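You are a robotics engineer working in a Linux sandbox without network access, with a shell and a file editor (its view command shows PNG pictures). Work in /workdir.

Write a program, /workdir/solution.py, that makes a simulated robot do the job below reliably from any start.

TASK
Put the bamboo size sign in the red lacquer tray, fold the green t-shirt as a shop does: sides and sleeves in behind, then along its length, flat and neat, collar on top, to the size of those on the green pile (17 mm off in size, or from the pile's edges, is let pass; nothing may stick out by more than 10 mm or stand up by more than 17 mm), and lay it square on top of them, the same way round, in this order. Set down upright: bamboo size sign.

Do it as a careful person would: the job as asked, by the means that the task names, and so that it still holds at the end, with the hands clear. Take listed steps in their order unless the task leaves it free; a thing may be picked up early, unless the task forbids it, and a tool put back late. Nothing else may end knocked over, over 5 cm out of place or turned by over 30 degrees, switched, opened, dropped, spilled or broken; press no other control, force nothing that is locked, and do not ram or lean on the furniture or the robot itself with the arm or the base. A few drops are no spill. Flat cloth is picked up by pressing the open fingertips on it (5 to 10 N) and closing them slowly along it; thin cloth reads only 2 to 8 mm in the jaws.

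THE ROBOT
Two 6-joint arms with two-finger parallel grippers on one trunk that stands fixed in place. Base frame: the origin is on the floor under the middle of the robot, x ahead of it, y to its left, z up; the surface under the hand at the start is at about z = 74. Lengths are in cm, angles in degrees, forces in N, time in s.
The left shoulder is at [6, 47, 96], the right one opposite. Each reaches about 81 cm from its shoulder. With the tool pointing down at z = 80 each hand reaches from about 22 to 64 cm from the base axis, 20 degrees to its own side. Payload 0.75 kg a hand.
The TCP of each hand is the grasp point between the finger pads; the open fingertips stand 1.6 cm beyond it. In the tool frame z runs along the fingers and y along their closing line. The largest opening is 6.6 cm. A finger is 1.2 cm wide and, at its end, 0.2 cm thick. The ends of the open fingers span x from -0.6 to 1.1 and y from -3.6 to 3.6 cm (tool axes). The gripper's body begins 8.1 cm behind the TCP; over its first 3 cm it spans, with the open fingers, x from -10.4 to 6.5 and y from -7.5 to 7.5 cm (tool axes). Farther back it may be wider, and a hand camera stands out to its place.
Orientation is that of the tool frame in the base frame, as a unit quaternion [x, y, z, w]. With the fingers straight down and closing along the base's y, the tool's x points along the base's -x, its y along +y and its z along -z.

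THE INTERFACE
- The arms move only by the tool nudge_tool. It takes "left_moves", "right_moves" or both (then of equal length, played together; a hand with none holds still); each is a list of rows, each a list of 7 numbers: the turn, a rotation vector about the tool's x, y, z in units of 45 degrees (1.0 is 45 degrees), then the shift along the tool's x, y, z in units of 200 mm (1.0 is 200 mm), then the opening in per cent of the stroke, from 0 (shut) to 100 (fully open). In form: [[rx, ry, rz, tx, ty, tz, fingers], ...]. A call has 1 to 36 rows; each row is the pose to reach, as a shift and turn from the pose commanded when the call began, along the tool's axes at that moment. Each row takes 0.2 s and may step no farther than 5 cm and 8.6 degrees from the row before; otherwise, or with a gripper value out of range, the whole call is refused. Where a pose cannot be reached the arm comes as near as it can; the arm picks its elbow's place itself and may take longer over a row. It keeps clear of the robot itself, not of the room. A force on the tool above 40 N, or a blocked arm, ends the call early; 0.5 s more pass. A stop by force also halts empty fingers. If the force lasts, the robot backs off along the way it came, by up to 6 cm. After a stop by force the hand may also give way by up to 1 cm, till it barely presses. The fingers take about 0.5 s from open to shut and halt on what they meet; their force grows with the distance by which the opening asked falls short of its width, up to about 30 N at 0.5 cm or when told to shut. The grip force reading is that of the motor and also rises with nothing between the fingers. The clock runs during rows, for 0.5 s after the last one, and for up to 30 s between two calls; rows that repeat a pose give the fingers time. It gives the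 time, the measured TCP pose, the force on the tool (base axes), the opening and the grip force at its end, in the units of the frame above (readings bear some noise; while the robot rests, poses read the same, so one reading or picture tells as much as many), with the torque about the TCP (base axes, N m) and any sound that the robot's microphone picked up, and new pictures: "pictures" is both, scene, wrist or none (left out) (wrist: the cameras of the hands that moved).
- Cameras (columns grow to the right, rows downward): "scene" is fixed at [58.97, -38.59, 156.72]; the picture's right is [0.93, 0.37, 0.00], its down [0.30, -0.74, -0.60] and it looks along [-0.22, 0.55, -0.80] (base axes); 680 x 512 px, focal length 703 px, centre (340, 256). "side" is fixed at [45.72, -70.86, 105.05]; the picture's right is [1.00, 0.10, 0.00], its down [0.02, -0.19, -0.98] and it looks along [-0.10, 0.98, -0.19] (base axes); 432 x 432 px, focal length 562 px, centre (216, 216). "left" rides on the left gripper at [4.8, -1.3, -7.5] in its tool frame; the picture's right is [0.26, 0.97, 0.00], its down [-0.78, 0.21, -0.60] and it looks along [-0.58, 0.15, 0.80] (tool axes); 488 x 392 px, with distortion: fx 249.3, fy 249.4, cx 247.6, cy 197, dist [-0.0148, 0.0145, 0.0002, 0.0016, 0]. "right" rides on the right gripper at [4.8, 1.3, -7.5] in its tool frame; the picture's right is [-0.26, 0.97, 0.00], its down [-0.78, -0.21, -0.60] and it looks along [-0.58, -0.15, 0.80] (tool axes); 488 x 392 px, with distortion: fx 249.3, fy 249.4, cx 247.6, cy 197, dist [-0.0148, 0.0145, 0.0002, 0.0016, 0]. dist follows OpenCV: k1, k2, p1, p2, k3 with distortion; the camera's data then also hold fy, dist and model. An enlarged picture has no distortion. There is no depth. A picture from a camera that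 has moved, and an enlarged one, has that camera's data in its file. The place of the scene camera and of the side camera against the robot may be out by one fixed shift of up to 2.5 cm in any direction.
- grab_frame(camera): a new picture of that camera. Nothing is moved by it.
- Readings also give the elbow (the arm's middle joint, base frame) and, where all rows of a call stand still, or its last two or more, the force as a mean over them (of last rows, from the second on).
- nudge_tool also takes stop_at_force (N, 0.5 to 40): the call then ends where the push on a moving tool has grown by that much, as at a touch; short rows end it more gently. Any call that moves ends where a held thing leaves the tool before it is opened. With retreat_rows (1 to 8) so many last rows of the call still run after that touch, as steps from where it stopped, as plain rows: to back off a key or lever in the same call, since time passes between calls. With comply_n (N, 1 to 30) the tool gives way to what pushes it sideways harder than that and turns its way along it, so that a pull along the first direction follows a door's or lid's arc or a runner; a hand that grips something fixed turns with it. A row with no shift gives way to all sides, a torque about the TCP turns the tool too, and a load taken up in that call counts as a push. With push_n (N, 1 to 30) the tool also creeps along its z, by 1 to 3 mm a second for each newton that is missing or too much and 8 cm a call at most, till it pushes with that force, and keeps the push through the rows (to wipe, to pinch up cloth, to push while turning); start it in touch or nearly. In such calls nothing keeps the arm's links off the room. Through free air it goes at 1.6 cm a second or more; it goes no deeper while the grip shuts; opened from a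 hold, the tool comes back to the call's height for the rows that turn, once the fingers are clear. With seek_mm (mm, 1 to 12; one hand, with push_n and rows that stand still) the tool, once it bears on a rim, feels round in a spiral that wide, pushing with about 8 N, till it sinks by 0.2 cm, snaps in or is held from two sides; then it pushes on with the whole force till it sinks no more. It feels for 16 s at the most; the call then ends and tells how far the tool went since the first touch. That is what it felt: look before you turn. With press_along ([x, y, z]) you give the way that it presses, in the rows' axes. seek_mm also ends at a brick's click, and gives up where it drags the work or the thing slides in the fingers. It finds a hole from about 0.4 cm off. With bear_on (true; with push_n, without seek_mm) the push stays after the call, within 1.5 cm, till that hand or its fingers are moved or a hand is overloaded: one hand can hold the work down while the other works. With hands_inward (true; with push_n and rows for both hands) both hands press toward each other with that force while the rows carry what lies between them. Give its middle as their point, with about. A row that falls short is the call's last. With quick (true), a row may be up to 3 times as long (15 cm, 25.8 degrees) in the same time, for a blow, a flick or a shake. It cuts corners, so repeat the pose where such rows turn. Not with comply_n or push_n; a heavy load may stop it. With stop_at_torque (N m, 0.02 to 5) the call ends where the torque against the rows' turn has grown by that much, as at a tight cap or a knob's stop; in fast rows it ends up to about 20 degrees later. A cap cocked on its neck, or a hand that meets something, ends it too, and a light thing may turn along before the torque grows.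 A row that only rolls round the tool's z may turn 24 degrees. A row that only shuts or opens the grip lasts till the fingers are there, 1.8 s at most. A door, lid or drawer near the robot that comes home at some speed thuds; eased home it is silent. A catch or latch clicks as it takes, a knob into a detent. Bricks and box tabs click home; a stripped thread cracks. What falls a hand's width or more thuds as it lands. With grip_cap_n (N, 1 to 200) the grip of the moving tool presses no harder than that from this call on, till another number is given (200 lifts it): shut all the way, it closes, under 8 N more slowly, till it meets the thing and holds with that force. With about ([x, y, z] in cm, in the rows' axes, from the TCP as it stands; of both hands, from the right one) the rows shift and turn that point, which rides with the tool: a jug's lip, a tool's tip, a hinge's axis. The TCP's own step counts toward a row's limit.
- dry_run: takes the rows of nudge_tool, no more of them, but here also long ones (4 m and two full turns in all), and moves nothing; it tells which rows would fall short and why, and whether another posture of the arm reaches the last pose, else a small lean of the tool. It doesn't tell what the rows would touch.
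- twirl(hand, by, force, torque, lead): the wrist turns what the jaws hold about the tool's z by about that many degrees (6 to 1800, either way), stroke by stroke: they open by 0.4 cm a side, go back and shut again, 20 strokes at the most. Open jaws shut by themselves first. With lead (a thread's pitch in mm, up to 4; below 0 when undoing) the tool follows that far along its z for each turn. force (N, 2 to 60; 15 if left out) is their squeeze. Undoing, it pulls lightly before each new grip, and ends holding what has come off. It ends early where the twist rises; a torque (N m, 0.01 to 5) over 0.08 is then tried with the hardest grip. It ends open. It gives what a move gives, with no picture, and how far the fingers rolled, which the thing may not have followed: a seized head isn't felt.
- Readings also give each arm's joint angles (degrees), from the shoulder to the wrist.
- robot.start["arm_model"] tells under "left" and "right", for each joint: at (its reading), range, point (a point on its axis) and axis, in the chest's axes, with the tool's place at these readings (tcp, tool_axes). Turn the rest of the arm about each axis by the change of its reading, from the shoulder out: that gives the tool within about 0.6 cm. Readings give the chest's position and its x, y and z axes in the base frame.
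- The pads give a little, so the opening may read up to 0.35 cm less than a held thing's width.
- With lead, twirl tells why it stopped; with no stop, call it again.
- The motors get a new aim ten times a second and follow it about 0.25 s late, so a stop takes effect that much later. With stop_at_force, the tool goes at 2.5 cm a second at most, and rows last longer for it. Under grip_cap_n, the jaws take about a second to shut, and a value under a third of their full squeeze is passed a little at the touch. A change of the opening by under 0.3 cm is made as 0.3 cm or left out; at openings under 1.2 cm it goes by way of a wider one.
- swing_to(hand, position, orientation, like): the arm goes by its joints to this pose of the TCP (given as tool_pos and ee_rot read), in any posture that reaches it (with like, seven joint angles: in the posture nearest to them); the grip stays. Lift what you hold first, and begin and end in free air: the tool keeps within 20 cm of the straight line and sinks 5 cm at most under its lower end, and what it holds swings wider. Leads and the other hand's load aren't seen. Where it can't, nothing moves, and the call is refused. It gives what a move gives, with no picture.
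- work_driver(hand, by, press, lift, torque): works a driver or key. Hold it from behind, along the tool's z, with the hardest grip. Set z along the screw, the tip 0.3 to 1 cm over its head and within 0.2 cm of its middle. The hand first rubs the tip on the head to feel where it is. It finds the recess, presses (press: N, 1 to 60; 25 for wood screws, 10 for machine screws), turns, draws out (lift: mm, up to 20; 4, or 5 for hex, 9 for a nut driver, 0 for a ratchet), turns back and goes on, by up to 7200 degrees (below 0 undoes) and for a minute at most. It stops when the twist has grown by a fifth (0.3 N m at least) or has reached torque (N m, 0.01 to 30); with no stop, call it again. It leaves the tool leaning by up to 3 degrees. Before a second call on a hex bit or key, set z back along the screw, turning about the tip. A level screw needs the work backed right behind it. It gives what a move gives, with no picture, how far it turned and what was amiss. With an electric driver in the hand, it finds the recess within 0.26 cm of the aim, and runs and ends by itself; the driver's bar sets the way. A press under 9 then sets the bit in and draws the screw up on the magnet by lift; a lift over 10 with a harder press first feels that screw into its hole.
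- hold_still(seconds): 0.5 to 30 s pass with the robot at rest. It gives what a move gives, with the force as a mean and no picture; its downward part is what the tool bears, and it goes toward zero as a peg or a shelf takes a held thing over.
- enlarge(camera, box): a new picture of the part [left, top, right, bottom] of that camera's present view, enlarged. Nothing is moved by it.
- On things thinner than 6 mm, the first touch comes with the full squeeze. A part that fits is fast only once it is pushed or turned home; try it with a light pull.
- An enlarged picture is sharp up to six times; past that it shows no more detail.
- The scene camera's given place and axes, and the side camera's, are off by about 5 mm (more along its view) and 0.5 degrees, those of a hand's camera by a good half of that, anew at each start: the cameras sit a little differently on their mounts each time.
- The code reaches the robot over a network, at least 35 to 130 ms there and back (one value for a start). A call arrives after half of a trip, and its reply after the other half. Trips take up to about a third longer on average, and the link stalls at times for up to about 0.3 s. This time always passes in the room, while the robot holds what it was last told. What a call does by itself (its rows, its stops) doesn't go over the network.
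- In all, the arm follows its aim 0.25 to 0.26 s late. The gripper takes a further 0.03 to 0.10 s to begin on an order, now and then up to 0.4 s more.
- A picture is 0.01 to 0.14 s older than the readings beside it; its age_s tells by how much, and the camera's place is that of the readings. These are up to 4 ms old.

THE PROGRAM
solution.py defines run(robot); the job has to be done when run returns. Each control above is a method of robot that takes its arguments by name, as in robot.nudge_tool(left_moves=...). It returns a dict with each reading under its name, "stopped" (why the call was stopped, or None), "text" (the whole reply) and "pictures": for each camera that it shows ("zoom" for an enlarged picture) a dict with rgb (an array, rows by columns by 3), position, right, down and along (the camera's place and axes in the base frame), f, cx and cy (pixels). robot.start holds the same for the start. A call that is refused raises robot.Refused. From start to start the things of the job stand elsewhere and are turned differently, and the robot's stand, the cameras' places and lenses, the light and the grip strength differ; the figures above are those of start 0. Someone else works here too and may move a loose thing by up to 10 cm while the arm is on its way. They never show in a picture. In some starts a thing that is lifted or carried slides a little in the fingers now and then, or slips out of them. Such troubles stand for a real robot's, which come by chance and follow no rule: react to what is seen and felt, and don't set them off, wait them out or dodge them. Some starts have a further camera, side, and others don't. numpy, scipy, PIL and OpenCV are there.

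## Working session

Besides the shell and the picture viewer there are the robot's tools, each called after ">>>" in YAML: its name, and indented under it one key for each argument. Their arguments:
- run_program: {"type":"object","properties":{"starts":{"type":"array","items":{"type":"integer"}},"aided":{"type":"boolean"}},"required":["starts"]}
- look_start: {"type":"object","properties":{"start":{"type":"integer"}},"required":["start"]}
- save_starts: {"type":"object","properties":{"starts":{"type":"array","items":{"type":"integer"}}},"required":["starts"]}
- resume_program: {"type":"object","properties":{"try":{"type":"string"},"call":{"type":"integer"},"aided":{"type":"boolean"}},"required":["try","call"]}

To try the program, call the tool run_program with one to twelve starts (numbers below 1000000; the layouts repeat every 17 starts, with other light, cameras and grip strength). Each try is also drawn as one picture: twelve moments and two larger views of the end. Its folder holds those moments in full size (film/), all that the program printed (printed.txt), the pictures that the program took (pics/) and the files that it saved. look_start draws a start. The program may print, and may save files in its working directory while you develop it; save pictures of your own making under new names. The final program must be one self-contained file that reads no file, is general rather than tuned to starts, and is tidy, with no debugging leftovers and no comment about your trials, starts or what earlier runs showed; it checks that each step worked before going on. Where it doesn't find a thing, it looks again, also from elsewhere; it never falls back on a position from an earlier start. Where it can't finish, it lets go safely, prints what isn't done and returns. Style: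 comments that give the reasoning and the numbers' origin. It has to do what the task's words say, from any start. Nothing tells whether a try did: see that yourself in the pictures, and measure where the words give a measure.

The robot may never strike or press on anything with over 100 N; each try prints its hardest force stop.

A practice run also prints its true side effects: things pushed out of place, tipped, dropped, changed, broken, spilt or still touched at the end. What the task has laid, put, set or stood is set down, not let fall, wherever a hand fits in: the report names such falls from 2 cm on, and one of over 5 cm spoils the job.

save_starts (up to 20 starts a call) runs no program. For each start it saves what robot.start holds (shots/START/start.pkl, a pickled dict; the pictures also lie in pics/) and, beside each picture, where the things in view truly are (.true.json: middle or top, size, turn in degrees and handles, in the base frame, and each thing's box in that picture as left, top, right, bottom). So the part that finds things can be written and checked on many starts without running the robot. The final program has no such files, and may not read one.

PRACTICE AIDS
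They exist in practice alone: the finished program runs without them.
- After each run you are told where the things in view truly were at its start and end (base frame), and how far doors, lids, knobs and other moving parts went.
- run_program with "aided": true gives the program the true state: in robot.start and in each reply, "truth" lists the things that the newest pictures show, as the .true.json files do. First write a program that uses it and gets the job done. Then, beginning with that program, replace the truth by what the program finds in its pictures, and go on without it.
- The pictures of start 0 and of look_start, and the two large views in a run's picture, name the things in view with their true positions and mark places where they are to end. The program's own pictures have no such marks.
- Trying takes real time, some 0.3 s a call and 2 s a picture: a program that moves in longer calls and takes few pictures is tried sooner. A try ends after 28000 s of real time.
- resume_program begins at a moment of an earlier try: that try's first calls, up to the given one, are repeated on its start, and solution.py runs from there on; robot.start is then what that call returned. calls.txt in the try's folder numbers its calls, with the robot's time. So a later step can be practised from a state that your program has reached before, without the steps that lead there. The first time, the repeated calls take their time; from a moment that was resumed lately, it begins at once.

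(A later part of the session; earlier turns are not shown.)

```bash
cd /workdir && sed -n 330,742p p3_job.py; cat dev.py
```

```text
        arms = self.arms
        opening = min(depth + 2.2, STROKE)

        def pose(hand, share):
            point, out, turn = edges[hand]
            half = opening * (1 - share) / 2
            angle = min(np.arctan2(step, 2 * half), np.radians(most))
            tip = at(point + (half * np.cos(angle) - depth) * heading(out), TABLE + half * np.sin(angle))
            return arms.within_reach(hand, tip, lean(np.degrees(angle), out + 180) @ turn)

        grips = {hand: pose(hand, 0) for hand in edges}
        offsets = self.hover(grips, opening, outline, height=2.3 + thickness / 2)
        self.press({hand: grips[hand][0] + offsets[hand] for hand in edges}, force)
        ways = {hand: [] for hand in edges}
        for hand, way in ways.items():
            # The arm trails its aim by half a centimetre.
            start = arms.aim[hand][0] - grips[hand][0] - 0.5 * heading(edges[hand][1])
            for share in np.arange(1, 7) / 6:
                tip, turn = pose(hand, share)
                way.append((start + tip, turn, opening * (1 - share)))
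        self.shut(ways, force, rows=1)
        snap(*edges)
        return offsets

    def clamp_far_end(self, outline, turns, half, depth, to_right=0, **options):
        """Clamp the end at which the shirt's frame lies, squarely and `half` to each side. Returns the
        hands' offsets, and how far to one side of its middle the two grips have come to be."""
        frame, ahead = self.shirt, wrap(self.shirt.yaw - 180)
        offsets = self.clamp({hand: (frame.point(0, to_right - side * half), ahead, about(UP, ahead) @ turns[hand])
                              for hand, side in SIDES.items()}, outline, depth, **options)
        grips = {hand: frame.local(self.arms.tip(hand) - offsets[hand]) for hand in HANDS}
        note('grips', *grips.values())
        return offsets, vec(0, -(grips["left"][1] + grips["right"][1]) / 2, 0)

    def slide(self, touches, yaws, centre, stages, thickness):
        """Turn and shift the cloth on the table with the shut fingertips pressed on it.

        `stages` lists the turn so far and where `centre` then is; the hands end at `yaws`."""
        arms, whole = self.arms, stages[-1][0]
        self.hover({hand: (touches[hand] + thickness * UP, down(yaws[hand] - whole)) for hand in HANDS},
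                   0, self.cloth(0.3, 0.8 * thickness), height=2)
        self.press(touches, 3)
        between = (touches["left"] + touches["right"]) / 2
        ways = {}
        for hand, touch in touches.items():
            # The hands aim 0.8 cm farther apart each, or their lag would push up a wrinkle.
            arm = touch - centre + 0.8 * heading(bearing(touch - between))
            ways[hand] = [(at(place + about(UP, angle) @ arm, arms.aim[hand][0][2]), down(yaws[hand] - whole + angle))
                          for angle, place in stages]
        arms.reach(ways, rows=2, push_n=3)
        arms.shift(dict.fromkeys(HANDS, 6 * UP), speed=20)
        self.look()

    # ------------------------------------------------------------ folding

    def find_shirt(self):
        self.find("t-shirt", self.shirt, range(-40, 121, 5), HANDS, step=1)
        seen = adjust(self.seen_by(HANDS), [self.shirt], self.pile)[0]
        note('shirt', seen, self.shirt.pose)
        expect(seen > 0.4, "the t-shirt doesn't lie flat")

    def shirt_part(self, wanted):
        """Fit one part of the flat outline alone: a wrinkle elsewhere then doesn't matter."""
        part = self.shirt.part(wanted)
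        lay_along(part, self.cloth(0.25, 0.25))
        seen = adjust(self.seen_by(HANDS), [part], self.pile, CLOSE, drift=(2, 2, 5))[0]
        note('part', part.pose, seen)
        expect(seen > 0.4, "the t-shirt doesn't lie flat")
        return part

    def turn_shirt(self):
        """Slide the flat shirt round till its collar points left."""
        self.find_shirt()
        shirt, middle = self.shirt, self.middle
        self.arms.wall = middle + 25.7  # unlike the sign, cloth doesn't mind a hand that leans more
        centre = shirt.point(NECK / 2 + 0.6)
        # The left hand takes the shoulder, or as near to it as it reaches with a small lean.
        along = next((a for a in range(36, 16, -1) if apart(shirt.point(a, 16), SHOULDER["left"]) < 71.5), 16)
        touches = {"left": shirt.point(along, min(16, middle - 26)), "right": shirt.point(8, -10)}
        # The shirt first moves right, so that its sleeve passes the pile.
        aside = min(centre[1], -11.5)
        stages = [((90 - shirt.yaw) * s, vec(np.interp(s, (0, 0.25, 0.6, 1), (centre[0], middle, middle - 1, middle)),
                                             np.interp(s, (0, 0.13, 0.5, 1), (centre[1], aside, aside, -8)), TABLE))
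                  for s in np.arange(1, 13) / 12]
        self.slide(touches, {"left": 20, "right": 110}, centre, stages, LAYER)
        self.find_shirt()
        expect(abs(shirt.yaw - 90) < 12 and apart(shirt.point(NECK / 2), stages[-1][1]) < 6,
               "the t-shirt hasn't followed the hands", Missed)

    def fold_first_side(self):
        """Lift the shirt by the near fold line and lay it on its face, away from the robot."""
        arms = self.arms
        if self.tries:
            self.find_shirt()
        top = self.shirt_part(lambda along, across: (along > 29) & (across > -8))
        hem = self.shirt_part(lambda along, across: (along < 9) & (across > -17))
        # The folded edge comes to lie 1.25 and 0.6 cm inside the pinches: the bend takes this much.
        points = {"left": top.point(39, STRIP_WIDTH / 2 + 1.25), "right": hem.point(3.5, HEM_WIDTH / 2 + 0.6)}
        turns = {"left": down(top.yaw - 180), "right": down(hem.yaw)}
        self.pinch({hand: (points[hand] + LAYER * UP, turns[hand]) for hand in HANDS}, self.cloth(0.25, 0.25))
        # The hands aim 2.3 cm wider than they hold, which the soft arms turn into a light pull.
        ys = {"left": 11, "right": 11 - 2.3 - apart(arms.tip("left"), arms.tip("right"))}

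        def pose(hand, x, height, angle=0):
            return vec(x, ys[hand], TABLE + height), lean(angle, 0) @ down(-90 * SIDES[hand])

        # The cloth hangs 36 cm. The way down keeps it taut, so that it is drawn flat as it lands.
        self.carry({hand: [(at(arms.aim[hand][0], TABLE + 4), down(-90 * SIDES[hand])), pose(hand, points[hand][0], 17),
                           pose(hand, 29, 32), pose(hand, 23.5, 39)] for hand in HANDS}, speed=18)
        path = ((25, 36), (31.5, 28.5), (39, 23.5), (47.5, 17, 2.5), (54.5, 9.5, 9.5), (58.5, 4, 13.5), (61, 1.5, 16))
        self.carry({hand: [pose(hand, *place) for place in path] for hand in HANDS}, speed=14)
        self.trail = {}
        arms.move({hand: [(None, None, 2.4)] for hand in HANDS})
        snap('side')
        arms.reach({hand: [pose(hand, 63.5, 2.4, 32), pose(hand, 63, 9, 32)] for hand in HANDS}, speed=12)
        self.shirt.pose = vec(62 - STRIP_WIDTH / 2, ys["right"] - 3.2, 90)
        self.look()

    def fold_second_side(self):
        """Fold the near side over, by its cuff and its hem corner, to the pile's width."""
        sleeve = self.shirt_part(lambda along, across: across > 17)
        body = self.shirt_part(lambda along, across: (along < 23) & (across > 0))
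        far = side_of(self.cloth(0.6, 1.1), body, -90, 1, 41)
        note('far', far)
        expect(all(abs(far - STRIP_WIDTH / 2) < 4.5), "the first side hasn't come to lie on its fold line")
        fold = [body.point(along, across) for along, across in zip((1, 41), vec(HEM_WIDTH, STRIP_WIDTH) - far)]
        axis = bearing(fold[1] - fold[0])
        over, depth = heading(axis - 90), 2.4
        # The cuff slants, so that hand is turned by 20 degrees; the fold mirrors this.
        edges = {"left": (sleeve.point(32.3, 25.15), sleeve.yaw + 110, down(sleeve.yaw - 160)),
                 "right": (body.point(2.2, 16.55), body.yaw + 90, down(body.yaw))}
        offsets = self.clamp(edges, self.cloth(0.3, 0.4), depth, step=0.65, most=8)
        self.check_grip(HANDS, 0.1, 1.5)
        # How each hand ends: its lean, its height (the cuff lands on six layers, the hem on two),
        # and how far it goes beyond the grip's mirror image.
        endings = {"left": (35, 2.4, -0.7), "right": (45, 1.7, 1.2)}
        ways, wipes = {}, {}
        for hand, (point, out, turn) in edges.items():
            angle, height, more = endings[hand]
            start = point - depth * heading(out)
            radius = (fold[0] - start) @ over
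            twist = -2 * wrap(out - axis - 90)
            # The arc is flattened to 0.6 of its radius, so that it doesn't lift the body. The hand's
            # offset holds only for the posture in which it was seen.
            ways[hand] = [(start + (1 - s) * offsets[hand] + over * (radius + more / 2) * (1 - np.cos(np.pi * s))
                           + UP * (0.6 * radius * np.sin(np.pi * s) + 0.8 + (height - 0.8) * s),
                           about(UP, twist * s) @ lean(8 - (8 + angle) * s, out + 180) @ turn) for s in np.arange(1, 9) / 8]
            wipes[hand] = 3.5 * heading(out + 180 + twist) + 0.3 * UP
        self.carry({hand: way[:6] for hand, way in ways.items()}, speed=14)
        self.carry({hand: way[6:] for hand, way in ways.items()}, exact=True)
        note('ends', *(self.arms.tip(h) - ways[h][-1][0] for h in HANDS))
        self.let_go(wipes)
        self.look()
        snap('side')
        outline = self.find_strip()
        # The neck lies 1.1 cm nearer to the hem than on the flat shirt.
        self.collar = outline.fixed_to(at(self.shirt.point(NECK - 1.1), self.shirt.yaw)).part(
            lambda along, across: (abs(along + 1) < 7) & (abs(across) < 13))

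    def find_strip(self):
        """Set the shirt's frame on the folded strip, and return its outline."""
        strip = Shape.polygon("green", [(a + NECK / 2, b) for a, b in rectangle(NECK, STRIP_WIDTH)], [TABLE + 0.6])
        self.find("t-shirt with its sides folded in", strip, range(70, 201, 5), HANDS, step=1)
        outline = self.cloth(0.4, 1.0)
        for _ in range(2):
            left, right = side_of(outline, strip, 90, 1, 41), side_of(outline, strip, -90, 1, 41)
            ends = [strip.point(along, across) for along, across in zip((1, 41), (left - right) / 2)]
            yaw = bearing(ends[1] - ends[0])
            hem = side_of(outline, strip, 180, -7, 7).mean()
            strip.pose = at(ends[0] - (1 + hem) * heading(yaw), strip.yaw + wrap(yaw - strip.yaw))
        self.shirt.pose = strip.pose
        note('strip', strip.pose, left + right)
        expect(all(abs(left + right - (HEM_WIDTH, STRIP_WIDTH)) < 4), "the sides haven't folded to the pile's width")
        return outline

    def turn_strip(self):
        """Slide the strip round till it lies between the arms, its collar toward the robot and
        its hem, at x = 53.5, within reach of both."""
        self.find_strip()
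        strip = self.shirt
        centre = strip.point(22.5)
        stages = [((180 - strip.yaw) * s, vec(np.interp(s, (0, 0.25, 0.5, 0.8, 1), np.minimum(centre[0], (99, 46.8, 44, 43, 31))),
                                              np.interp(s, (0, 0.4, 1), (centre[1], centre[1], -1.5)), TABLE))
                  for s in np.arange(1, 13) / 12]
        self.slide({"left": strip.point(27, 2), "right": strip.point(3, -3)}, {"left": 0, "right": 108}, centre, stages, 3 * LAYER)
        self.find_strip()
        expect(abs(strip.yaw - 180) < 10 and apart(strip.point(22.5), stages[-1][1]) < 5,
               "the t-shirt hasn't followed the hands", Missed)

    def fold_in_half(self):
        """Take the hem through both flaps, and turn the hem half over onto the sleeves."""
        arms, strip, collar, half = self.arms, self.shirt, self.collar, 5.7
        offsets, aside = self.clamp_far_end(self.find_strip(), HEM_TURNS, half, depth=3, step=0.4, most=15, thickness=2 * LAYER)
        self.check_grip(HANDS, 0.15, 2)

        def along(*path):
            return abreast(HEM_TURNS, half + 0.3, offsets, collar.point(), wrap(collar.yaw - 180), path)

        # The collar hangs over the table's edge. Lifting the hem away from the robot draws the
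        # neck to x = 27.5; 40 cm of cloth lie between it and the hands.
        slack = strip.point()[0] - 27.5
        collar.pose = at(strip.point(slack), strip.yaw)
        self.carry(along((slack - 1.5, 5, 2), (30, 12.5, 11)))
        self.carry(along((32.6, 16, 15)), exact=True)
        pulled_to = np.mean([arms.tip(hand) - offsets[hand] for hand in HANDS], 0)
        self.carry(along((26, 19, 12), (20.5, 20.3, 12), (15.5, 16.3, 6)), hold=2)
        # The strip may have swung on the way. Before the crease forms, see where the collar is.
        views = [self.view(camera) for camera in CAMERAS]
        adjust(views, [collar], self.pile, (2, *CLOSE), drift=(1.5, 2, 2.5))
        note('collar', 0, collar.pose, bearing(collar.point() - pulled_to) % 360, views[0].error, views[1].error, *offsets.values())
        collar.pose[2] = bearing(collar.point() - pulled_to) % 360
        # The flap that fell by itself, now on the left, juts out farther than the one that was laid.
        error = at(views[0].error + views[1].error, 0) / 2
        offsets = {hand: aside - error + vec(0.25 * side, 0, 0) for hand, side in SIDES.items()}
        self.carry(along((13.7, 16, 9), (8.1, 12, 8), (5.6, 6.5, 5)), exact=True)
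        snap('left', 'right', 'scene')
        self.carry(along((4.4, 3.0, 3)), speed=6, exact=True)
        self.let_go(dict.fromkeys(HANDS, 2.8 * heading(collar.yaw) + 1.0 * UP))
        strip.pose = at(collar.point(-21.3), collar.yaw)
        self.look()
        snap('side')
        self.find_packet()

    def find_packet(self):
        """Set the shirt's frame on the middle of the crease, and return the packet's outline."""
        packet, outline = self.shirt, self.cloth(0.6, 2.0)
        for _ in range(2):
            left, right = side_of(outline, packet, 90, 2.5, 17.5), side_of(outline, packet, -90, 2.5, 17.5)
            crease = side_of(outline, packet, 180, -7, 7)
            slant = np.degrees((np.diff(left - right)[0] / 15 + np.diff(crease)[0] / 14) / 3)
            packet.pose = at(packet.point(-crease.mean(), (left - right)[0] / 2), packet.yaw + slant)
        note('packet', packet.pose, left, right, crease, packet.local(self.collar.pose))
        expect(abs((left + right).mean() - FOLDED_WIDTH) < 3.5, "the hem half hasn't come to lie on the other")
        return outline

    def packet_length(self):
        """From the crease to the collar's two tips, 5.2 cm to each side; hanging adds 0.9 cm."""
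        along, across = self.shirt.local(self.cloth(0.4, 0.8).points).T
        tips = [along[(abs(across - 5.2 * side) < 2) & (abs(along - 22) < 3)] for side in (1, -1)]
        lengths = [np.percentile(tip, 90) + 0.9 if len(tip) else FOLDED_LENGTH for tip in tips]
        note('length', lengths)
        return np.clip(np.mean(lengths), FOLDED_LENGTH - 1, FOLDED_LENGTH + 1)

    # ------------------------------------------------------------ the pile

    def find_pile(self, others):
        """Fit the pile afresh, within 10 cm of where it should be."""
        views, top = self.seen_by(CAMERAS), self.pile[0].part()
        lay_along(top, cloth_outline(views, [], TABLE + 1, PILE_TOP - 0.6), reach=10, swing=12)
        for shirt in self.pile[::-1]:
            shirt.pose = shirt.pose + top.pose - self.pile[0].pose
        seen = adjust(views, self.pile, others, (1.5, 0.8, 0.4, 0.2), drift=(1.5, 1.5, 6))
        note('pile', seen, *(p.pose for p in self.pile))
        expect(max(seen[:len(self.pile)]) > 0.25, "the green pile can't be made out", Missed)

    def push_pile(self, goal, within, bias, others):
        """Slide the whole pile sideways to the pose `goal`, with both open fingertips against its lowest
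        shirt. Its side isn't straight, so the hand is turned by `bias` to keep it from turning."""
        arms, pile = self.arms, self.pile[0]
        step, across = goal - pile.pose, pile.local(goal)[1]
        if abs(across) < within:
            return
        toward = pile.yaw + 90 * np.sign(across)
        # The push goes through the middle of the two shirts, and clear of the table.
        middle = (pile.point() + self.pile[1].point()) / 2
        slant = np.clip(pile.local(goal)[0] / abs(across), -0.4, 0.4)
        lever = -(heading(toward) + slant * heading(pile.yaw)) * FOLDED_WIDTH / 2
        touch = at(middle + lever, TABLE + 1.35)
        turn, back = lean(26, toward) @ down(toward), -2.5 * heading(toward)
        arms.travel({"left": [(touch + back + 12 * UP, turn, STROKE)]})
        arms.move({"left": [(touch + back + 2 * UP,)]})
        touch = touch + arms.lag("left")
        turn = about(UP, step[2] + bias - LASTING[5] * self.errors["left"][5]) @ turn
        # The hand comes down aslant, over what lies flat beside the pile. Then it rises a little,
        # or it would press the pile onto the table.
        end = touch + at(step, 0.2) + about(UP, step[2]) @ lever - lever
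        arms.move({"left": [(touch + 0.4 * back,), (touch,), (end, turn)]}, speed=5)
        arms.move({"left": [(end + back,), (end + back + 12 * UP,)]}, speed=20)
        for shirt in self.pile:
            shirt.pose = shirt.pose + step
        self.look()
        self.find_pile(others)
        expect(abs(pile.local(goal)[1]) < within, "the pile hasn't slid far enough", Missed)

    def fetch_pile(self):
        """Bring the pile up to 4 cm from the packet, where the right hand reaches it. With its middle
        at x = 31.6 or more, it is clear of the robot's body."""
        packet = self.cloth(0.6, 2.0).part(lambda x, y: y < self.shirt.pose[1] + FOLDED_WIDTH / 2 + 2)
        self.find_pile([packet])
        if self.home is None:
            self.home = np.maximum(self.pile[0].pose, (31.6, -np.inf, -np.inf))
        nearer = np.clip(self.home[0] - 34, 0, 2.8)  # the table's edge is 4 cm away
        self.push_pile(vec(self.home[0] - nearer, max(self.shirt.pose[1] + 22.7, 21), 0), 1.8, 0, [packet])

    def return_pile(self):
        if self.tries:
            self.find_pile([])
        if self.home is not None:
            self.push_pile(self.home, 2.8, -4, [])
        snap('side')

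    def lay_on_pile(self):
        """Lift the packet by both ends of its crease, and draw it onto the pile over the far edge."""
        arms, pile, packet, half, depth = self.arms, self.pile[0], self.shirt, 7.2, 4.2
        outline = self.find_packet()
        hang, at_pile = self.packet_length() - depth, dict.fromkeys(HANDS, 0)
        # Over the pile, the right wrist is near the end of its roll and can't follow a turn to the right.
        turns = {**CREASE_TURNS, "right": about(UP, max(-pile.yaw - 1, 0)) @ CREASE_TURNS["right"]}

        def over_pile(*path):  # counted from the pile's far edge
            return abreast(turns, half + 0.2, at_pile, pile.point(FOLDED_LENGTH / 2, 0, PILE_TOP), pile.yaw, path)

        # The packet will hide the pile, so the empty hands first see how they stand to it.
        at_pile = self.hover({hand: way[0] for hand, way in over_pile((-hang, 2, 0)).items()}, STROKE, outline)
        # Turned like this, the fingers of both hands end 0.7 cm to the left of their TCP.
        at_packet, aside = self.clamp_far_end(outline, CREASE_TURNS, half, depth, to_right=0.7,
                                              step=1.3, most=28, thickness=12 * LAYER, force=5)
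        # Both halves together read 0.7 to 1 cm; the upper one alone would let the packet fall open.
        self.check_grip(HANDS, 0.55 if self.tries < 2 else 0.15, 2.5)
        # The packet comes to lie half a centimetre more to the left than it is held.
        at_pile = {hand: at_pile[hand] + aside + vec(0, -0.45, 0) for hand in HANDS}
        lift = ((-0.5, 4, -20), (-2, 13, -5), (-2, 20, 0), (2, PILE_TOP - TABLE + hang + 4, 0))
        self.carry(abreast(CREASE_TURNS, half + 0.2, at_packet, packet.point(depth) + aside, wrap(packet.yaw - 180), lift), speed=10)
        # The packet's end dips 3.5 cm behind the pile. The hands circle the pile's edge, so that it
        # combs the hem half flat under the rest, and then draw that end up over it.
        self.carry(over_pile((2.8, hang + 4, 30), (2.3, hang, 33)), speed=10)
        self.carry(over_pile((2.0, hang - 3.5, 33)), speed=10, exact=True)
        snap('side', 'scene')
        ways = over_pile(*[(*(hang - 3.4) * heading(angle)[:2], pitch) for angle, pitch in ((96, 29), (112, 22), (134, 15), (152, 12))])
        # While its upper arm has to rise, friction holds the right hand this much lower.
        ways["right"] = [(tip + rise * UP, turn) for (tip, turn), rise in zip(ways["right"], (1.2, 1.4, 1, 0))]
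        self.carry(ways, speed=8, exact=True)
        self.carry(over_pile((4.3 - hang, 3.8, 12)), speed=8, exact=True)
        snap('side', 'scene')
        self.carry(over_pile((3.3 - hang, 3.2, 6), (-hang, 2.2, -8)), speed=5, exact=True)
        snap('side', 'scene', 'left', 'right')
        # The right hand is at full stretch and sags, so it leaves more steeply, not to drag its corner along.
        self.let_go({"left": -3.2 * heading(pile.yaw) + 0.6 * UP, "right": -2.8 * heading(pile.yaw) + 2.1 * UP}, opening=3)
        snap('side', 'scene')
        # A light pat flattens the two corners that were held.
        arms.reach(over_pile((-hang - 0.8, 6, -5)))
        arms.shift(dict.fromkeys(HANDS, -3 * UP), 2, rows=3, hold=5, push_n=4)
        arms.shift(dict.fromkeys(HANDS, vec(0.7, 0, 7)), speed=8)
        snap('left', 'right')
        self.look()
        snap('side')

    def shoulders_aside(self):
        """How far the laid shirt's shoulders lie to the left of the pile's."""
        view, pile = self.views["left"], self.pile[0]
        along, across = pile.local(cloth_outline([view], [], PILE_TOP + 1, PILE_TOP + 1.8).points).T
        sides = across[(abs(along - 6.5) < 3.5) & (abs(across) < FOLDED_WIDTH)]
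        printed = pile.local(view.on_plane(view.holes("green"), PILE_TOP + 2.6))
        printed = printed[(abs(printed) < FOLDED_WIDTH / 2).all(1)]
        expect(len(sides) > 10 and len(printed) > 100, "the t-shirt doesn't lie face up on the pile")
        note('sides', np.percentile(sides, (93, 7)), printed.mean(0))
        # Each moves half as far as the shoulders: the print lies halfway to the crease, and on one
        # side the outline is the pile's own. With the shirt square, the two add up to 0.7 cm.
        return np.percentile(sides, (7, 93)).mean() + printed[:, 1].mean() - 0.7

    def square_up(self):
        """The collar end may have swung aside as it was laid. Slide it back with the fingertips,
        which stay open: shut ones could catch a fold and lift it."""
        arms, pile = self.arms, self.pile[0]
        for _ in range(2):
            aside = self.shoulders_aside()
            note('aside', aside)
            if not 1.2 < abs(aside) < 6:
                return
            back = -np.sign(aside) * heading(pile.yaw + 90)
            touch = pile.point(4.5, aside, PILE_TOP + 3) + 4 * back  # near the leading side, so that it pulls
            arms.travel({"left": [(touch + 9 * UP, down(pile.yaw - 90), 4)]})
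            arms.move({"left": [(touch + 1.5 * UP,)]})
            arms.shift({"left": at(touch - arms.tip("left"), -2.5)}, rows=3, hold=5, push_n=3)
            # The arm's lag and the cloth's stretch take up 0.6 cm.
            arms.shift({"left": (min(abs(aside), 3) + 0.6) * back}, rows=6, hold=1, push_n=3)
            arms.shift({"left": vec(0.7, 0, 7) - 0.5 * back}, speed=8)
            self.look()

    def check_pile(self):
        """The shirt has to show the outline of a folded one, square on the pile."""
        pile, laid = self.pile[0], folded_shirt(PILE_TOP + 2.6)
        laid.pose = pile.pose.copy()
        seen = adjust(self.seen_by(CAMERAS), [laid], self.pile, (1.5, 0.8, 0.4, 0.3), drift=(2, 2, 6))[0]
        note('laid', seen, pile.local(laid.pose), laid.yaw - pile.yaw)
        self.pile.append(laid)
        expect(seen > 0.3 and all(abs(pile.local(laid.pose)) < 1.7), "the t-shirt doesn't lie square on the pile")


def run(robot):
    job = Job(robot)
    parts = {"put the sign in the tray": (job.survey, job.move_sign),
             "fold the t-shirt": (job.turn_shirt, job.fold_first_side, job.fold_second_side, job.turn_strip, job.fold_in_half),
             "lay the t-shirt square on the pile": (job.fetch_pile, job.lay_on_pile, job.square_up, job.check_pile)}
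    undone = list(parts)
    try:
        for part, steps in parts.items():
            for step in steps:
                stage(job, step.__name__)
                job.attempt(step)
            undone.remove(part)
    except (Failed, robot.Refused) as reason:
        print(f"Not done: {', '.join(undone)}; {reason}.")
        note('FAILED', str(reason))
        with contextlib.suppress(Failed, robot.Refused):
            job.put_back()
            job.look()
    try:
        stage(job, "return_pile")
        job.attempt(job.return_pile)
    except (Failed, robot.Refused) as reason:
        print(f"Not done: slide the pile back to its place; {reason}.")
        note('FAILED', str(reason))


# ================= development wrapper (not part of the final program)
import os, pickle, time, traceback
_f = open('log.txt', 'w') if 'runs' in os.getcwd() else None
def _log(*a): print(*a, file=_f, flush=True)
def note(*a): _log('  #', *[np.round(np.array(x, float), 2).tolist() if not isinstance(x, str) else x for x in a])
def startno(): return int(os.getcwd().split('start')[-1].split('_')[0])
class _Proxy:
    def __init__(s, r): s.r = r; s.start = r.start; s.Refused = r.Refused; s.L = [('start', {}, r.start)]; s.job = None
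    def __getattr__(s, name):
        def call(**kw):
            rep = getattr(s.r, name)(**kw)
            who = [f.name for f in traceback.extract_stack()[:-1] if f.name not in ('send', '<genexpr>', 'move', '<dictcomp>', '<listcomp>', 'run', '<module>', '_run_code', '_run_module_as_main')][-3:]
            s.L.append(('.'.join(who), kw, rep))
            if name != 'grab_frame':
                o = f"[{len(s.L)-1}] {'.'.join(who)} t={rep.get('time')}" + (f" STOP={rep['stopped']}" if rep.get('stopped') else '')
                for h in HANDS:
                    if h + '_moves' in kw or kw.get('hand') == h:
                        R = Rotation.from_quat(rep[h + '_ee_rot']).as_matrix()
                        o += f" | {h[0]} {(rep[h+'_tool_pos']+1.6*R[:,2]).round(1).tolist()} F={np.round(rep[h+'_force']).astype(int).tolist()} w={rep[h+'_width']} g={rep[h+'_gripper_force']:.0f}"
                x = [l for l in rep['text'].split('\n') if l and not l.startswith(('stops so far', 'left_', 'right_', 'chest', 'time', 'left joints', 'right joints', 'picture'))]
                _log(o + (f'\n   TEXT {x}' if x else ''))
            return rep
        return call
_px = None
P = {}
def snap(*cams):
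    for c in cams:
        if c in _px.start['pictures']: _px.grab_frame(camera=c)
def stage(job, name):
    _px.job = job
    _log(f'== {name} (after call {len(_px.L)-1}) cpu={time.process_time():.1f}')
    _px.S.append((name, len(_px.L) - 1, dict(grey=dict(job.grey), errors=dict(job.errors), middle=job.middle, poses=[s.pose.copy() for s in (job.shirt, job.tray, job.sign, *job.pile)])))
    if name == STOP_AT: raise Failed('stop here')
_run = run
def run(robot):
    global _px
    _px = _Proxy(robot); _px.S = []
    P.update(VARIANTS.get(startno(), {})); _log(P)
    try: _run(_px)
    except Exception: _log(traceback.format_exc())
    finally:
        if _f: pickle.dump((_px.L, _px.S), open('log.pkl', 'wb'))
```

```bash
cd /workdir && cat t62.py t63.py t65.py fin.py rl.py; cat e17.py
```

```text
from rl import *
import re,pickle
from multiprocessing import Pool
np.set_printoptions(suppress=True,linewidth=250,precision=1,threshold=9999)
def one(a):
    run,i=a
    L,S,P=load(run,i); K={s[0]:s[1] for s in S}; txt=open(f'runs/{run:03}_start{i}/log.txt').read()
    if 'check_pile' not in K: return []
    N=lambda n,txt=txt:[[np.array(eval(x)) for x in re.findall(r'\[.*?\]',l)] for l in txt.split('\n') if l.startswith('  # '+n)]
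    def T(k,n='green t-shirt'): return [t for p in P if p['k']<=k for t in p['truth'] or [] if t['name']==n and (n[0]=='g' or t['centre'][2]>76)][-1]
    k1=K.get('square_up',K['check_pile'])
    fr=lambda p:Shape('green',np.zeros((1,2)),0,[0],at(p['centre'],p['yaw']+90)); F=lambda p:Shape('green',np.zeros((1,2)),0,[0],p)
    p0=fr(T(k1,'folded green t-shirt')); st=N('strip'); pk=N('packet')[0]
    row=[run,i]
    for f,k in ((F(st[0][0]),K['turn_strip']),(F(pk[0]),K['fetch_pile']),(p0,k1)):
        t=T(k); nk=f.local(vec(*t['neck'])); cu=f.local(np.array(t['own_corners']))-[nk[0],0]
        c=f.local(np.array(t['corners'])); FL,NL,NR,FR=c[np.argsort(np.arctan2(*(c-c.mean(0)).T[::-1])%(2*np.pi))]
        if f is p0: cu[:,1]=-(cu[:,1]-(FL[1]+FR[1])/2); nk[1]=-(nk[1]-(FL[1]+FR[1])/2)
        row+=[FL[1]-FR[1],nk[1],*cu[2],*cu[3]]
    return [row+[st[0][1][1],t['lies_open']*100]]
R=np.array(sum(Pool(6).map(one,[(r,i) for r in (22,23,24,25) for i in starts(r)]),[])); pickle.dump(R,open('t62.pkl','wb'))
print(' '+' '.join(n.rjust(5) for n in ('run start'+' w nk c1a c1b c2a c2b'*3+' ws open').split()))
print(R[np.argsort(R[:,14]-R[:,20])])
from rl import *
import re,pickle
from multiprocessing import Pool
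np.set_printoptions(suppress=True,linewidth=250,precision=1,threshold=9999)
def one(a):
    run,i=a
    L,S,P=load(run,i); K={s[0]:s[1] for s in S}; txt=open(f'runs/{run:03}_start{i}/log.txt').read()
    if 'check_pile' not in K: return []
    def T(k,n='green t-shirt'): return [t for p in P if p['k']<=k for t in p['truth'] or [] if t['name']==n and (n[0]=='g' or t['centre'][2]>76)][-1]
    k1=K.get('square_up',K['check_pile'])
    ks=[K['lay_on_pile']]+[p['k'] for p in P if K['lay_on_pile']<p['k']<=k1 and p['c']=='scene'][-5:]
    fr=lambda p:Shape('green',np.zeros((1,2)),0,[0],at(p['centre'],p['yaw']+90)); p0=fr(T(k1,'folded green t-shirt'))
    O=[np.array(T(k)['own_corners']) for k in ks]
    c=p0.local(np.array(T(k1)['corners'])); FL,NL,NR,FR=c[np.argsort(np.arctan2(*(c-c.mean(0)).T[::-1])%(2*np.pi))]
    ws=eval(re.findall(r'# strip \[.*?\] (\[.*?\])',txt)[0])[1]; n=vec(*T(ks[1])['neck'])
    return [[run,i,FL[1]-FR[1]-ws,*[abs(o[2,1]-o[3,1]) for o in O],*[abs(o[0,1]-o[1,1]) for o in O][:3],p0.local(n)[0],n[2],*O[1][2:,2]-n[2],*O[1][2:,0]-n[0],*O[1][:2,0]-n[0]]]
R=np.array(sum(Pool(6).map(one,[(r,i) for r in (23,24,25) for i in starts(r)]),[]))
print(' '+' '.join(n.rjust(5) for n in ('run start dw pk hang low down letgo pat hem0 hem1 hem2 nx nz c1z c2z c1x c2x h1x h2x').split()))
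print(R[np.argsort(R[:,3]-R[:,8])]); print('',R.mean(0))
from rl import *
import re,pickle,itertools
from multiprocessing import Pool
np.set_printoptions(suppress=True,linewidth=250,precision=1,threshold=9999)
def one(a):
    run,i=a
    L,S,P=load(run,i); K={s[0]:s[1] for s in S}; txt=open(f'runs/{run:03}_start{i}/log.txt').read()
    if 'check_pile' not in K or not P[0]['truth']: return []
    sec=re.search(r'== lay_on_pile(.*?)\n== ',txt,re.S)[1]
    N=lambda n,txt=txt:[[np.array(eval(x)) for x in re.findall(r'\[.*?\]',l)] for l in txt.split('\n') if l.startswith('  # '+n)]
    def T(k,n='green t-shirt'): return [t for p in P if p['k']<=k for t in p['truth'] or [] if t['name']==n and (n[0]=='g' or t['centre'][2]>76)][-1]
    k1=K.get('square_up',K['check_pile'])
    fr=lambda p:Shape('green',np.zeros((1,2)),0,[0],at(p['centre'],p['yaw']+90)); F=lambda p:Shape('green',np.zeros((1,2)),0,[0],p)
    p0=fr(T(k1,'folded green t-shirt')); pk=F(N('packet')[0][0])
    t=T(K['fetch_pile']); nk=pk.local(vec(*t['neck'])); cu=pk.local(np.array(t['own_corners']))
    e=T(k1); ne=p0.local(vec(*e['neck'])); ce=p0.local(np.array(e['own_corners']))
    c=p0.local(np.array(e['corners'])); FL,NL,NR,FR=c[np.argsort(np.arctan2(*(c-c.mean(0)).T[::-1])%(2*np.pi))]
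    d=(ce[2:,0]-ne[0])-(cu[2:,0]-nk[0]); g=N('grips',sec)[-1]; he=[h[0] for h in N('hand error',sec)]
    ks=[k for k in range(K['lay_on_pile'],k1) if 'carry' in L[k][0]]; r=L[ks[2]][2]; r0=L[[k for k in range(K['lay_on_pile'],k1) if 'shut' in L[k][0]][-1]][2]
    sep=lambda r,a,b:np.linalg.norm((tip(r,'left')+a[:3]-tip(r,'right')-b[:3])[:2])
    return [[run,i%17,*d,abs(cu[2,1]-cu[3,1])-abs(ce[2,1]-ce[3,1]),FL[1]-FR[1]-N('strip')[0][1][1],nk[0],*cu[2],*cu[3],*g[0],*g[1],10*r['left_width'],10*r['right_width'],sep(r,he[0],he[1])-sep(r0,he[-2],he[-1]),he[0][5],he[1][5],L[ks[3]][2]['time']-r0['time'],t['top_z']-74,r['left_force'][1]-r['right_force'][1]]]
R=np.array(sum(Pool(6).map(one,[(r,i) for r in (19,21,22,23,24,25) for i in starts(r)]),[])); pickle.dump(R,open('t65.pkl','wb'))
names='run lay d1 d2 dsep dw len c1a c1b c2a c2b gla glb gra grb wl wr str yawl yawr time top F'.split()
print(' '+' '.join(n.rjust(4) for n in names)); o=np.argsort(R[:,4]); print(R[o[:8]]); print(R[o[-10:]]); print('',R.mean(0))
def reg(Y,x):
    X=np.c_[R[:,[names.index(k) for k in x]],np.ones(len(R))]; c=np.linalg.lstsq(X,Y,rcond=None)[0]; return (Y-X@c).std().round(2).item(),x,c.round(2).tolist()
for y in (2,3,4,5):
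    Y=R[:,y]; print(names[y],Y.std().round(2),len(Y))
    for n in (1,2,3): print(*sorted(reg(Y,x) for x in itertools.combinations(names[6:],n))[:2 if n>1 else 3])
print({int(l):R[R[:,1]==l,4].round(1).tolist() for l in range(17)})
"""python3 fin.py RUN : final shirt against the pile's frame (truth)"""
from rl import *
import re
run=int(sys.argv[1])
for i in starts(run):
    L,S,P=load(run,i)
    def last(n,top=None,k=1e9):
        Q=[t for p in P if p['k']<=k for t in p['truth'] or [] if t['name']==n and (top is None or t['centre'][2]>76)]; return Q[-1]
    K={s[0]:s[1] for s in S}
    if 'check_pile' not in K: continue
    k=K['check_pile'] if len(sys.argv)>2 else 1e9
    t=last('green t-shirt',None,k); p=last('folded green t-shirt',1,k)
    y=p['yaw']+90; A=np.array([heading(y)[:2],heading(y+90)[:2]]).T; f=lambda q:(np.array(q)[...,:2]-p['centre'][:2])@A
    c=f(t['corners']); c=c[np.argsort(np.arctan2(*(c-c.mean(0)).T[::-1])%(2*np.pi))]  # far-left, near-left, near-right, far-right
    ax=(c[0]+c[3]-c[1]-c[2])/2
    txt=open(f'runs/{run:03}_start{i}/log.txt').read()
    w=re.findall(r'lay_on_pile.check_grip.*?w=([\d.]+).*?w=([\d.]+)',txt); w2=re.findall(r'fold_in_half.carry.*?w=([\d.]+).*?w=([\d.]+)',txt)[:1]
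    print(f"{i} FL{c[0].round(1)} FR{c[3].round(1)} NL{c[1].round(1)} NR{c[2].round(1)} neck{f(t['neck']).round(1)} ctr{f(t['centre']).round(1)} yaw {bearing(ax):.0f} top {t['top_z']-78.2:.1f} grip {' '.join(map('/'.join,w))} hem {' '.join(map('/'.join,w2))}")
"""read a run's log"""
import pickle,glob,sys,os
from c2 import *
from vis import top,project
def load(run,i):
    d=sorted(glob.glob(f'runs/{int(run):03}_start{i}'))[0]
    L,S=pickle.load(open(d+'/log.pkl','rb')); out=[]; last={}
    for k,(who,kw,rep) in enumerate(L):
        last={**last,**rep}
        for c,cam in (rep.get('pictures') or {}).items(): out.append(dict(k=k,c=c,cam=cam,truth=rep.get('truth'),r=last,who=who))
    return L,S,out
def starts(run): return sorted(int(d.split('start')[-1]) for d in glob.glob(f'runs/{int(run):03}_start*'))
def grid(ims,cols,name='v/a.jpg',w=None):
    if w: ims=[cv2.resize(i,(w,int(w*i.shape[0]/i.shape[1])),interpolation=cv2.INTER_AREA) for i in ims]
    H=max(i.shape[0] for i in ims); W=max(i.shape[1] for i in ims)
    ims=[np.pad(i,((0,H-i.shape[0]),(0,W-i.shape[1]),(0,0))) for i in ims]
    ims+=[np.zeros_like(ims[0])]*(-len(ims)%cols)
    Image.fromarray(np.vstack([np.hstack(ims[k:k+cols]) for k in range(0,len(ims),cols)])).save(name,quality=88)
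def label(im,t):
    im=np.ascontiguousarray(im); cv2.putText(im,str(t),(4,im.shape[0]-6),0,.55,(255,255,255),3); cv2.putText(im,str(t),(4,im.shape[0]-6),0,.55,(200,0,0),1); return im
def mkview(p,st=None,fitted=False):
    c=p['c']; g=st['grey'][c] if st and c in st['grey'] else table_colour(p['cam'])
    piv=tip(p['r'],c) if c in HANDS else np.array(p['cam']['position'],float)
    if fitted: return View(p['cam'],g,piv,(.03,.05),st['errors'][c])
    return View(p['cam'],g,piv,(.6,2.5) if c in HANDS else (1.3,.5))

def tp(v,**k):
    o,ax=v.camera(); cam={**v.picture,'position':o,'right':ax[:,0],'down':ax[:,1],'along':ax[:,2]}; return top(cam,**k)
s=open('p3_job.py').read()
def rep(a,b):
    global s
    assert s.count(a)==1,(a,s.count(a)); s=s.replace(a,b)
rep("FOLDED_WIDTH - 1.4  #","FOLDED_WIDTH - 1.1  #")
rep("STRIP_WIDTH - 1.6     #","STRIP_WIDTH - 1.4     #")
rep("""        self.mounts = dict.fromkeys(HANDS, np.zeros(3))
""","""        self.mounts = dict.fromkeys(HANDS, np.zeros(3))
        self.pitches = {}   # how far each hand was last seen to be pitched off its reading
""")
rep("""        return at(view.error, 0)

    # ---""","""        self.pitches[hand] = view.error[4]
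        return at(view.error, 0)

    # ---""")
rep("""together read 0.27 to 0.42 cm
        in the jaws, the front alone 0.2.""","""together read 0.3 to 0.45 cm
        in the jaws, the front alone 0.2 to 0.27.""")
rep("""        # Each further try is wider""","""        # Fingertips that are a degree out of level take the front alone. The wrists give by 0.4.
        arms.move({hand: [(None, lean(self.pitches[hand] - 0.4, 0) @ arms.aim[hand][1])] for hand in HANDS})
        # Each further try is wider""")
rep("if arms.width(hand) <= 0.25]","if arms.width(hand) < 0.28]")
rep("""    def clamp_far_end(self, outline, turns, half, depth, **options):
        \"\"\"Clamp the end at which the shirt's frame lies, squarely and `half` to each side. Returns the
        hands' offsets, and how far to one side of their places the grips have come to be.\"\"\"""",
"""    def clamp_far_end(self, outline, turns, half, depth, to_right=0, **options):
        \"\"\"Clamp the end at which the shirt's frame lies, squarely and `half` to each side. Returns the
        hands' offsets, and how far to one side of its middle the two grips have come to be.\"\"\"""")
rep("frame.point(0, -side * half)","frame.point(0, to_right - side * half)")
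rep("""        at_packet, aside = self.clamp_far_end(outline, CREASE_TURNS, half, depth, step=1.3, most=28,
                                              thickness=12 * LAYER, force=5)""",
"""        # Turned like this, the fingers of both hands end 0.7 cm to the left of their TCP.
        at_packet, aside = self.clamp_far_end(outline, CREASE_TURNS, half, depth, to_right=0.7,
                                              step=1.3, most=28, thickness=12 * LAYER, force=5)""")
rep("""        at_pile = {hand: at_pile[hand] + aside + vec(0.1, -0.45, 0) for hand in HANDS}""",
"""        at_pile = {hand: at_pile[hand] + aside + vec(0, -0.45, 0) for hand in HANDS}""")
rep("at_packet, packet.point(depth), wrap(packet.yaw - 180), lift), speed=10)","at_packet, packet.point(depth) + aside, wrap(packet.yaw - 180), lift), speed=10)")
open('p3_job.py','w').write(s)
```

```bash
cd /workdir && python3 fin.py 025; python3 fin.py 024; time python3 t65.py 2>&1 | tail -100
```

```text
211 FL[8.1 9.3] FR[ 8.4 -8.8] NL[-11.3   8.9] NR[-12.1  -8.6] neck[9.  0.2] ctr[-2.3  0.1] yaw 0 top 3.2 grip  hem 0.69/0.34
411 FL[10.7  9.1] FR[  9.8 -10.4] NL[-10.6   8.8] NR[-11.4  -8.1] neck[11.3 -0.8] ctr[-0.8 -0. ] yaw -3 top 3.5 grip  hem 0.28/0.3
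517 FL[8.8 9.1] FR[ 9.4 -6.9] NL[-11.8   8.5] NR[-12.5  -8.9] neck[9.4 0.1] ctr[-2.5  0.1] yaw 4 top 3.0 grip  hem 0.49/0.3
619 FL[ 9.4 10.9] FR[ 8.4 -9.7] NL[-10.8   9.1] NR[-11.5  -8.2] neck[ 9.9 -0.6] ctr[-1.4  0.4] yaw 1 top 3.0 grip  hem 0.27/0.58
717 FL[10.8  9.4] FR[ 10.2 -11.2] NL[-10.    8.2] NR[-10.   -8.9] neck[11.5  0.4] ctr[ 0.3 -0.7] yaw -1 top 3.0 grip  hem 0.31/0.33
722 FL[10.1  9.7] FR[ 9.7 -9.4] NL[-10.    8.4] NR[-10.2  -8.8] neck[10.8 -0.8] ctr[-0.3 -0.1] yaw 1 top 3.3 grip  hem 0.32/0.35
724 FL[8.7 8.6] FR[ 8.7 -8.3] NL[-11.9   7.7] NR[-11.6  -9.2] neck[ 9.1 -0.2] ctr[-2.4 -0.5] yaw 3 top 3.1 grip  hem 0.38/0.59
819 FL[8.9 9.6] FR[ 9.4 -8.8] NL[-11.3   7.5] NR[-10.5  -9.3] neck[10.2 -0.2] ctr[-1.2  0.1] yaw 4 top 3.5 grip  hem 0.32/0.32
823 FL[8.5 9.6] FR[ 7.4 -9.8] NL[-10.8   8.6] NR[-11.1  -8.6] neck[ 9.6 -0.2] ctr[-1.6  0. ] yaw -0 top 3.1 grip  hem 0.8/0.39
922 FL[9.6 9.4] FR[ 9.6 -8.5] NL[-10.8   9. ] NR[-11.4  -8.4] neck[10.1 -0.3] ctr[-1.4  0.4] yaw 0 top 3.3 grip  hem 0.3/0.35
925 FL[9.2 8.8] FR[  7.4 -10. ] NL[-11.3   8. ] NR[-12.6  -8.4] neck[ 9.4 -1.2] ctr[-2.1 -0.4] yaw -1 top 3.4 grip  hem 0.53/0.3
926 FL[9.4 9.5] FR[10.6 -7.6] NL[-10.3   7.6] NR[-10.2  -9.3] neck[10.5  0.5] ctr[-1.  -0.2] yaw 5 top 3.1 grip  hem 0.31/0.34
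720 FL[9.9 9.5] FR[10.5 -8.1] NL[-10.1   8.1] NR[-10.7  -8.7] neck[11.1 -0.2] ctr[-0.8 -0.1] yaw 3 top 3.0 grip  hem 0.31/0.4
722 FL[11.2  8.3] FR[11.9 -7.9] NL[-9.1  8.1] NR[-10.4  -8.2] neck[11.  -2.5] ctr[-0.2 -0.5] yaw 1 top 3.3 grip  hem 0.3/0.32
918 FL[9.5 9.6] FR[ 9.3 -9.3] NL[-11.    7.9] NR[-11.8  -8.4] neck[10.2 -0.4] ctr[-1.2 -0.1] yaw 1 top 2.9 grip  hem 0.35/0.35
920 FL[9.9 9.8] FR[10.4 -7.8] NL[-10.8   7.8] NR[-10.6  -8.5] neck[10.7 -0.9] ctr[-0.8  0.4] yaw 4 top 3.3 grip  hem 0.28/0.4
922 FL[ 8.6 10. ] FR[ 9.5 -6.8] NL[-10.5   8.1] NR[-11.1  -8.6] neck[9.5 0.4] ctr[-1.7  0.3] yaw 5 top 3.2 grip  hem 0.43/0.35
925 FL[9.2 9.1] FR[ 8.5 -8.8] NL[-10.6   8.8] NR[-11.7  -8.1] neck[ 9.4 -0.8] ctr[-1.8 -0.2] yaw -1 top 3.6 grip  hem 0.35/0.72
926 FL[10.7  9. ] FR[11.7 -8.5] NL[-9.9  7.6] NR[-9.6 -8.3] neck[11.6 -1.9] ctr[ 0.1 -0.2] yaw 2 top 3.3 grip  hem 0.31/0.39
928 FL[8.2 9.8] FR[ 8.4 -8.8] NL[-10.9   8.2] NR[-11.5  -8.9] neck[ 9.1 -0.1] ctr[-1.9 -0. ] yaw 3 top 3.0 grip  hem 0.38/0.32
930 FL[9.6 9.1] FR[ 9.1 -8.9] NL[-10.6   7.8] NR[-11.6  -8.2] neck[10.1 -0.8] ctr[-1.3 -0.3] yaw 1 top 3.5 grip  hem 0.38/0.32
932 FL[9.  9.7] FR[ 9.6 -7.7] NL[-10.4   8.5] NR[-11.1  -8.4] neck[10.2  1.1] ctr[-1.3  0.1] yaw 3 top 3.3 grip  hem 0.38/0.29
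934 FL[9.6 9.2] FR[  6.8 -10.3] NL[-9.3  8.7] NR[-10.8  -8. ] neck[ 9.7 -0.6] ctr[-1.1 -0.1] yaw -3 top 3.3 grip  hem 0.44/0.36
  run  lay   d1   d2 dsep   dw  len  c1a  c1b  c2a  c2b  gla  glb  gra  grb   wl   wr  str yawl yawr time  top    F
[[24.  16.   0.4  2.6 -0.4  2.3 20.4 11.8 -6.1 12.7  3.7  4.1 -6.9  4.8  5.6  8.   7.2  1.1 -5.3  2.6 12.   4.3  9.3]
 [22.   9.  -0.2  1.  -0.2 -0.4 20.8 11.1 -6.8 11.4  4.   4.3 -6.7  3.9  6.9  7.5  7.5  0.4  1.4  1.7 12.2  4.4 11.3]
 [21.  14.   0.7  1.5  0.3  0.2 21.6 11.7 -6.3 12.9  4.4  4.2 -6.4  3.9  6.9  7.   7.   1.1 -1.1  0.4 11.5  4.1  7.9]
 [24.  10.  -0.1  1.3  0.3  1.6 21.  12.1 -6.6 13.   3.8  4.2 -6.7  4.   6.9  7.5  7.8  0.6 -0.4  2.  12.9  3.8 10.2]
 [19.   0.  -0.7  1.2  0.4 -0.2 21.3 12.2 -5.9 13.5  4.5  4.4 -6.   4.3  5.9  6.9  6.9  0.8  1.5  2.1 12.2  3.8  4.2]
 [19.   8.   1.1  0.6  0.4 -0.2 21.6 11.9 -7.8 14.2  4.5  4.5 -5.7  4.5  5.5  7.1  7.6  1.4  0.2 -0.2 12.5  4.  -5. ]
 [24.  14.  -0.6  0.5  0.4 -0.2 21.3 13.2 -4.7 13.4  6.8  4.4 -6.7  4.5  6.4  7.   7.2  0.9 -1.5  0.2 12.6  3.6 11.9]
 [25.  10.  -0.1  0.2  0.4 -0.2 21.3 12.6 -6.9 14.2  6.1  4.2 -5.6  3.7  7.9  7.2  6.5  0.8  0.1  2.4 12.5  4.  11. ]]
[[22.   0.   0.   2.4  3.1  0.8 21.1 12.  -5.3 13.8  6.   4.  -6.4  4.3  6.3  7.   6.6  1.2  1.8  1.8 12.3  3.6 -5.4]
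 [23.   2.   0.5  3.3  3.2  1.9 21.9 11.5 -6.2 13.8  6.7  4.4 -6.2  4.5  5.7  7.3  7.5  0.8  4.9 -1.4 12.8  4.4 -3.4]
 [25.   3.   1.6  2.1  3.3  1.3 20.6 10.  -6.2 13.3  5.7  3.8 -6.2  4.7  6.7  6.4  7.6  0.5 -4.8  0.1 11.9  4.7 10.4]
 [21.   0.   1.5  2.4  3.5  0.7 21.1 11.2 -5.8 13.9  6.5  4.2 -6.5  4.2  6.6  7.   7.5  0.6  2.1  2.  10.7  4.1 -4.1]
 [19.  12.   1.1  3.1  4.2  1.3 20.9 11.1 -7.1 13.4  5.9  4.3 -6.   4.2  6.3  7.2  7.2  0.1  3.2 -0.3 12.1  4.  -0.1]
 [23.   3.   2.6  1.3  4.2  3.3 22.2 12.7 -3.1 16.1  6.2  3.7 -6.8  4.7  6.2  6.2  6.2  2.2 -4.4  0.6 12.4  4.3  9.1]
 [25.   7.   0.5  4.3  4.3  1.9 21.1 11.6 -5.2 13.   5.   3.7 -6.   3.8  7.4  7.1  7.1  1.5  0.1  1.3 11.8  5.2 11. ]
 [25.   3.   4.   1.8  4.4  3.1 21.8 11.9 -5.5 13.9  6.6  3.9 -6.1  5.1  6.5  6.2  6.2  1.4 -5.6  0.2 12.5  4.8  4.2]
 [22.   6.   1.1  2.6  4.6  0.7 21.9 13.  -5.  14.2  6.   4.1 -6.5  4.4  6.3  7.4  7.4  1.2  2.7 -1.6 12.3  3.9 -5. ]
 [25.   3.   3.5  2.4  5.7  3.  21.2 12.4 -5.1 13.9  7.3  3.7 -5.9  4.9  6.6  6.9  6.4  2.4 -4.2  0.7 12.2  3.6  8.3]]
 [22.3  7.6  0.6  1.9  1.9  0.6 21.3 11.7 -6.1 13.7  5.8  4.1 -6.4  4.3  6.4  7.   7.2  1.1  0.   0.6 12.   4.1  3.7]
d1 1.02 69
(0.97, ('wl',), [-0.48, 3.93]) (0.97, ('wr',), [-0.67, 5.45]) (1.0, ('c2a',), [0.27, -3.15])
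(0.93, ('wl', 'wr'), [-0.43, -0.6, 7.94]) (0.95, ('gra', 'wr'), [0.68, -0.72, 2.85])
(0.91, ('gra', 'grb', 'wl'), [1.4, 0.72, -0.45, -6.93]) (0.91, ('gra', 'wl', 'wr'), [0.57, -0.4, -0.65, 5.56])
d2 0.92 69
(0.87, ('top',), [0.69, -0.9]) (0.9, ('len',), [0.36, -5.76]) (0.91, ('c1b',), [0.17, 2.98])
(0.86, ('c1b', 'top'), [0.15, 0.67, 0.1]) (0.86, ('glb', 'top'), [-0.32, 0.66, -2.82])
(0.83, ('len', 'c2a', 'top'), [0.7, -0.38, 0.63, -10.46]) (0.85, ('c1b', 'wr', 'top'), [0.18, 0.33, 0.69, -2.2])
dsep 1.21 69
(1.09, ('c1b',), [0.62, 5.72]) (1.11, ('c2b',), [0.6, -1.58]) (1.15, ('gra',), [1.23, -3.4])
(0.98, ('c1b', 'c2b'), [0.61, 0.58, 2.26]) (1.05, ('c1b', 'c2a'), [0.59, 0.34, 0.83])
(0.95, ('c1b', 'c2b', 'yawr'), [0.64, 0.56, -0.13, 2.62]) (0.96, ('c1b', 'c2b', 'gla'), [0.53, 0.62, -0.74, 4.67])
dw 1.15 69
(1.02, ('str',), [1.04, -0.52]) (1.08, ('gra',), [1.28, -4.93]) (1.09, ('gla',), [-1.32, 6.09])
(0.94, ('gra', 'grb'), [2.94, 1.28, -20.26]) (0.96, ('gla', 'str'), [-1.25, 1.01, 4.69])
(0.89, ('gra', 'grb', 'str'), [2.39, 1.08, 0.67, -17.31]) (0.9, ('glb', 'gra', 'grb'), [-0.73, 2.91, 1.24, -24.51])
{0: [0.4, 3.5, 3.1, 0.8, 2.2], 1: [1.2, 2.3], 2: [2.8, 1.2, 3.2, 2.2], 3: [0.7, 4.2, 1.9, 4.4, 5.7, 3.3], 4: [0.8, 2.4, 3.0, 2.0, 2.4], 5: [2.3, 1.7, 2.9], 6: [4.6, 3.0, 2.7], 7: [1.7, 1.7, 1.4, 1.4, 0.5, 4.3, 1.1, 1.6], 8: [0.4, 1.2, 1.6, 0.8, 1.4, 1.8, 1.7, 1.2], 9: [-0.2], 10: [1.9, 1.2, 2.3, 0.3, 0.4], 11: [2.4], 12: [4.2, 1.8, 0.6, 0.9], 13: [1.4, 0.8], 14: [1.3, 0.3, 0.9, 0.4], 15: [1.3, 2.6, 2.1], 16: [1.9, 1.2, 2.4, 2.8, -0.4]}
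real	0m1.880s
user	0m1.413s
sys	0m1.711s
```

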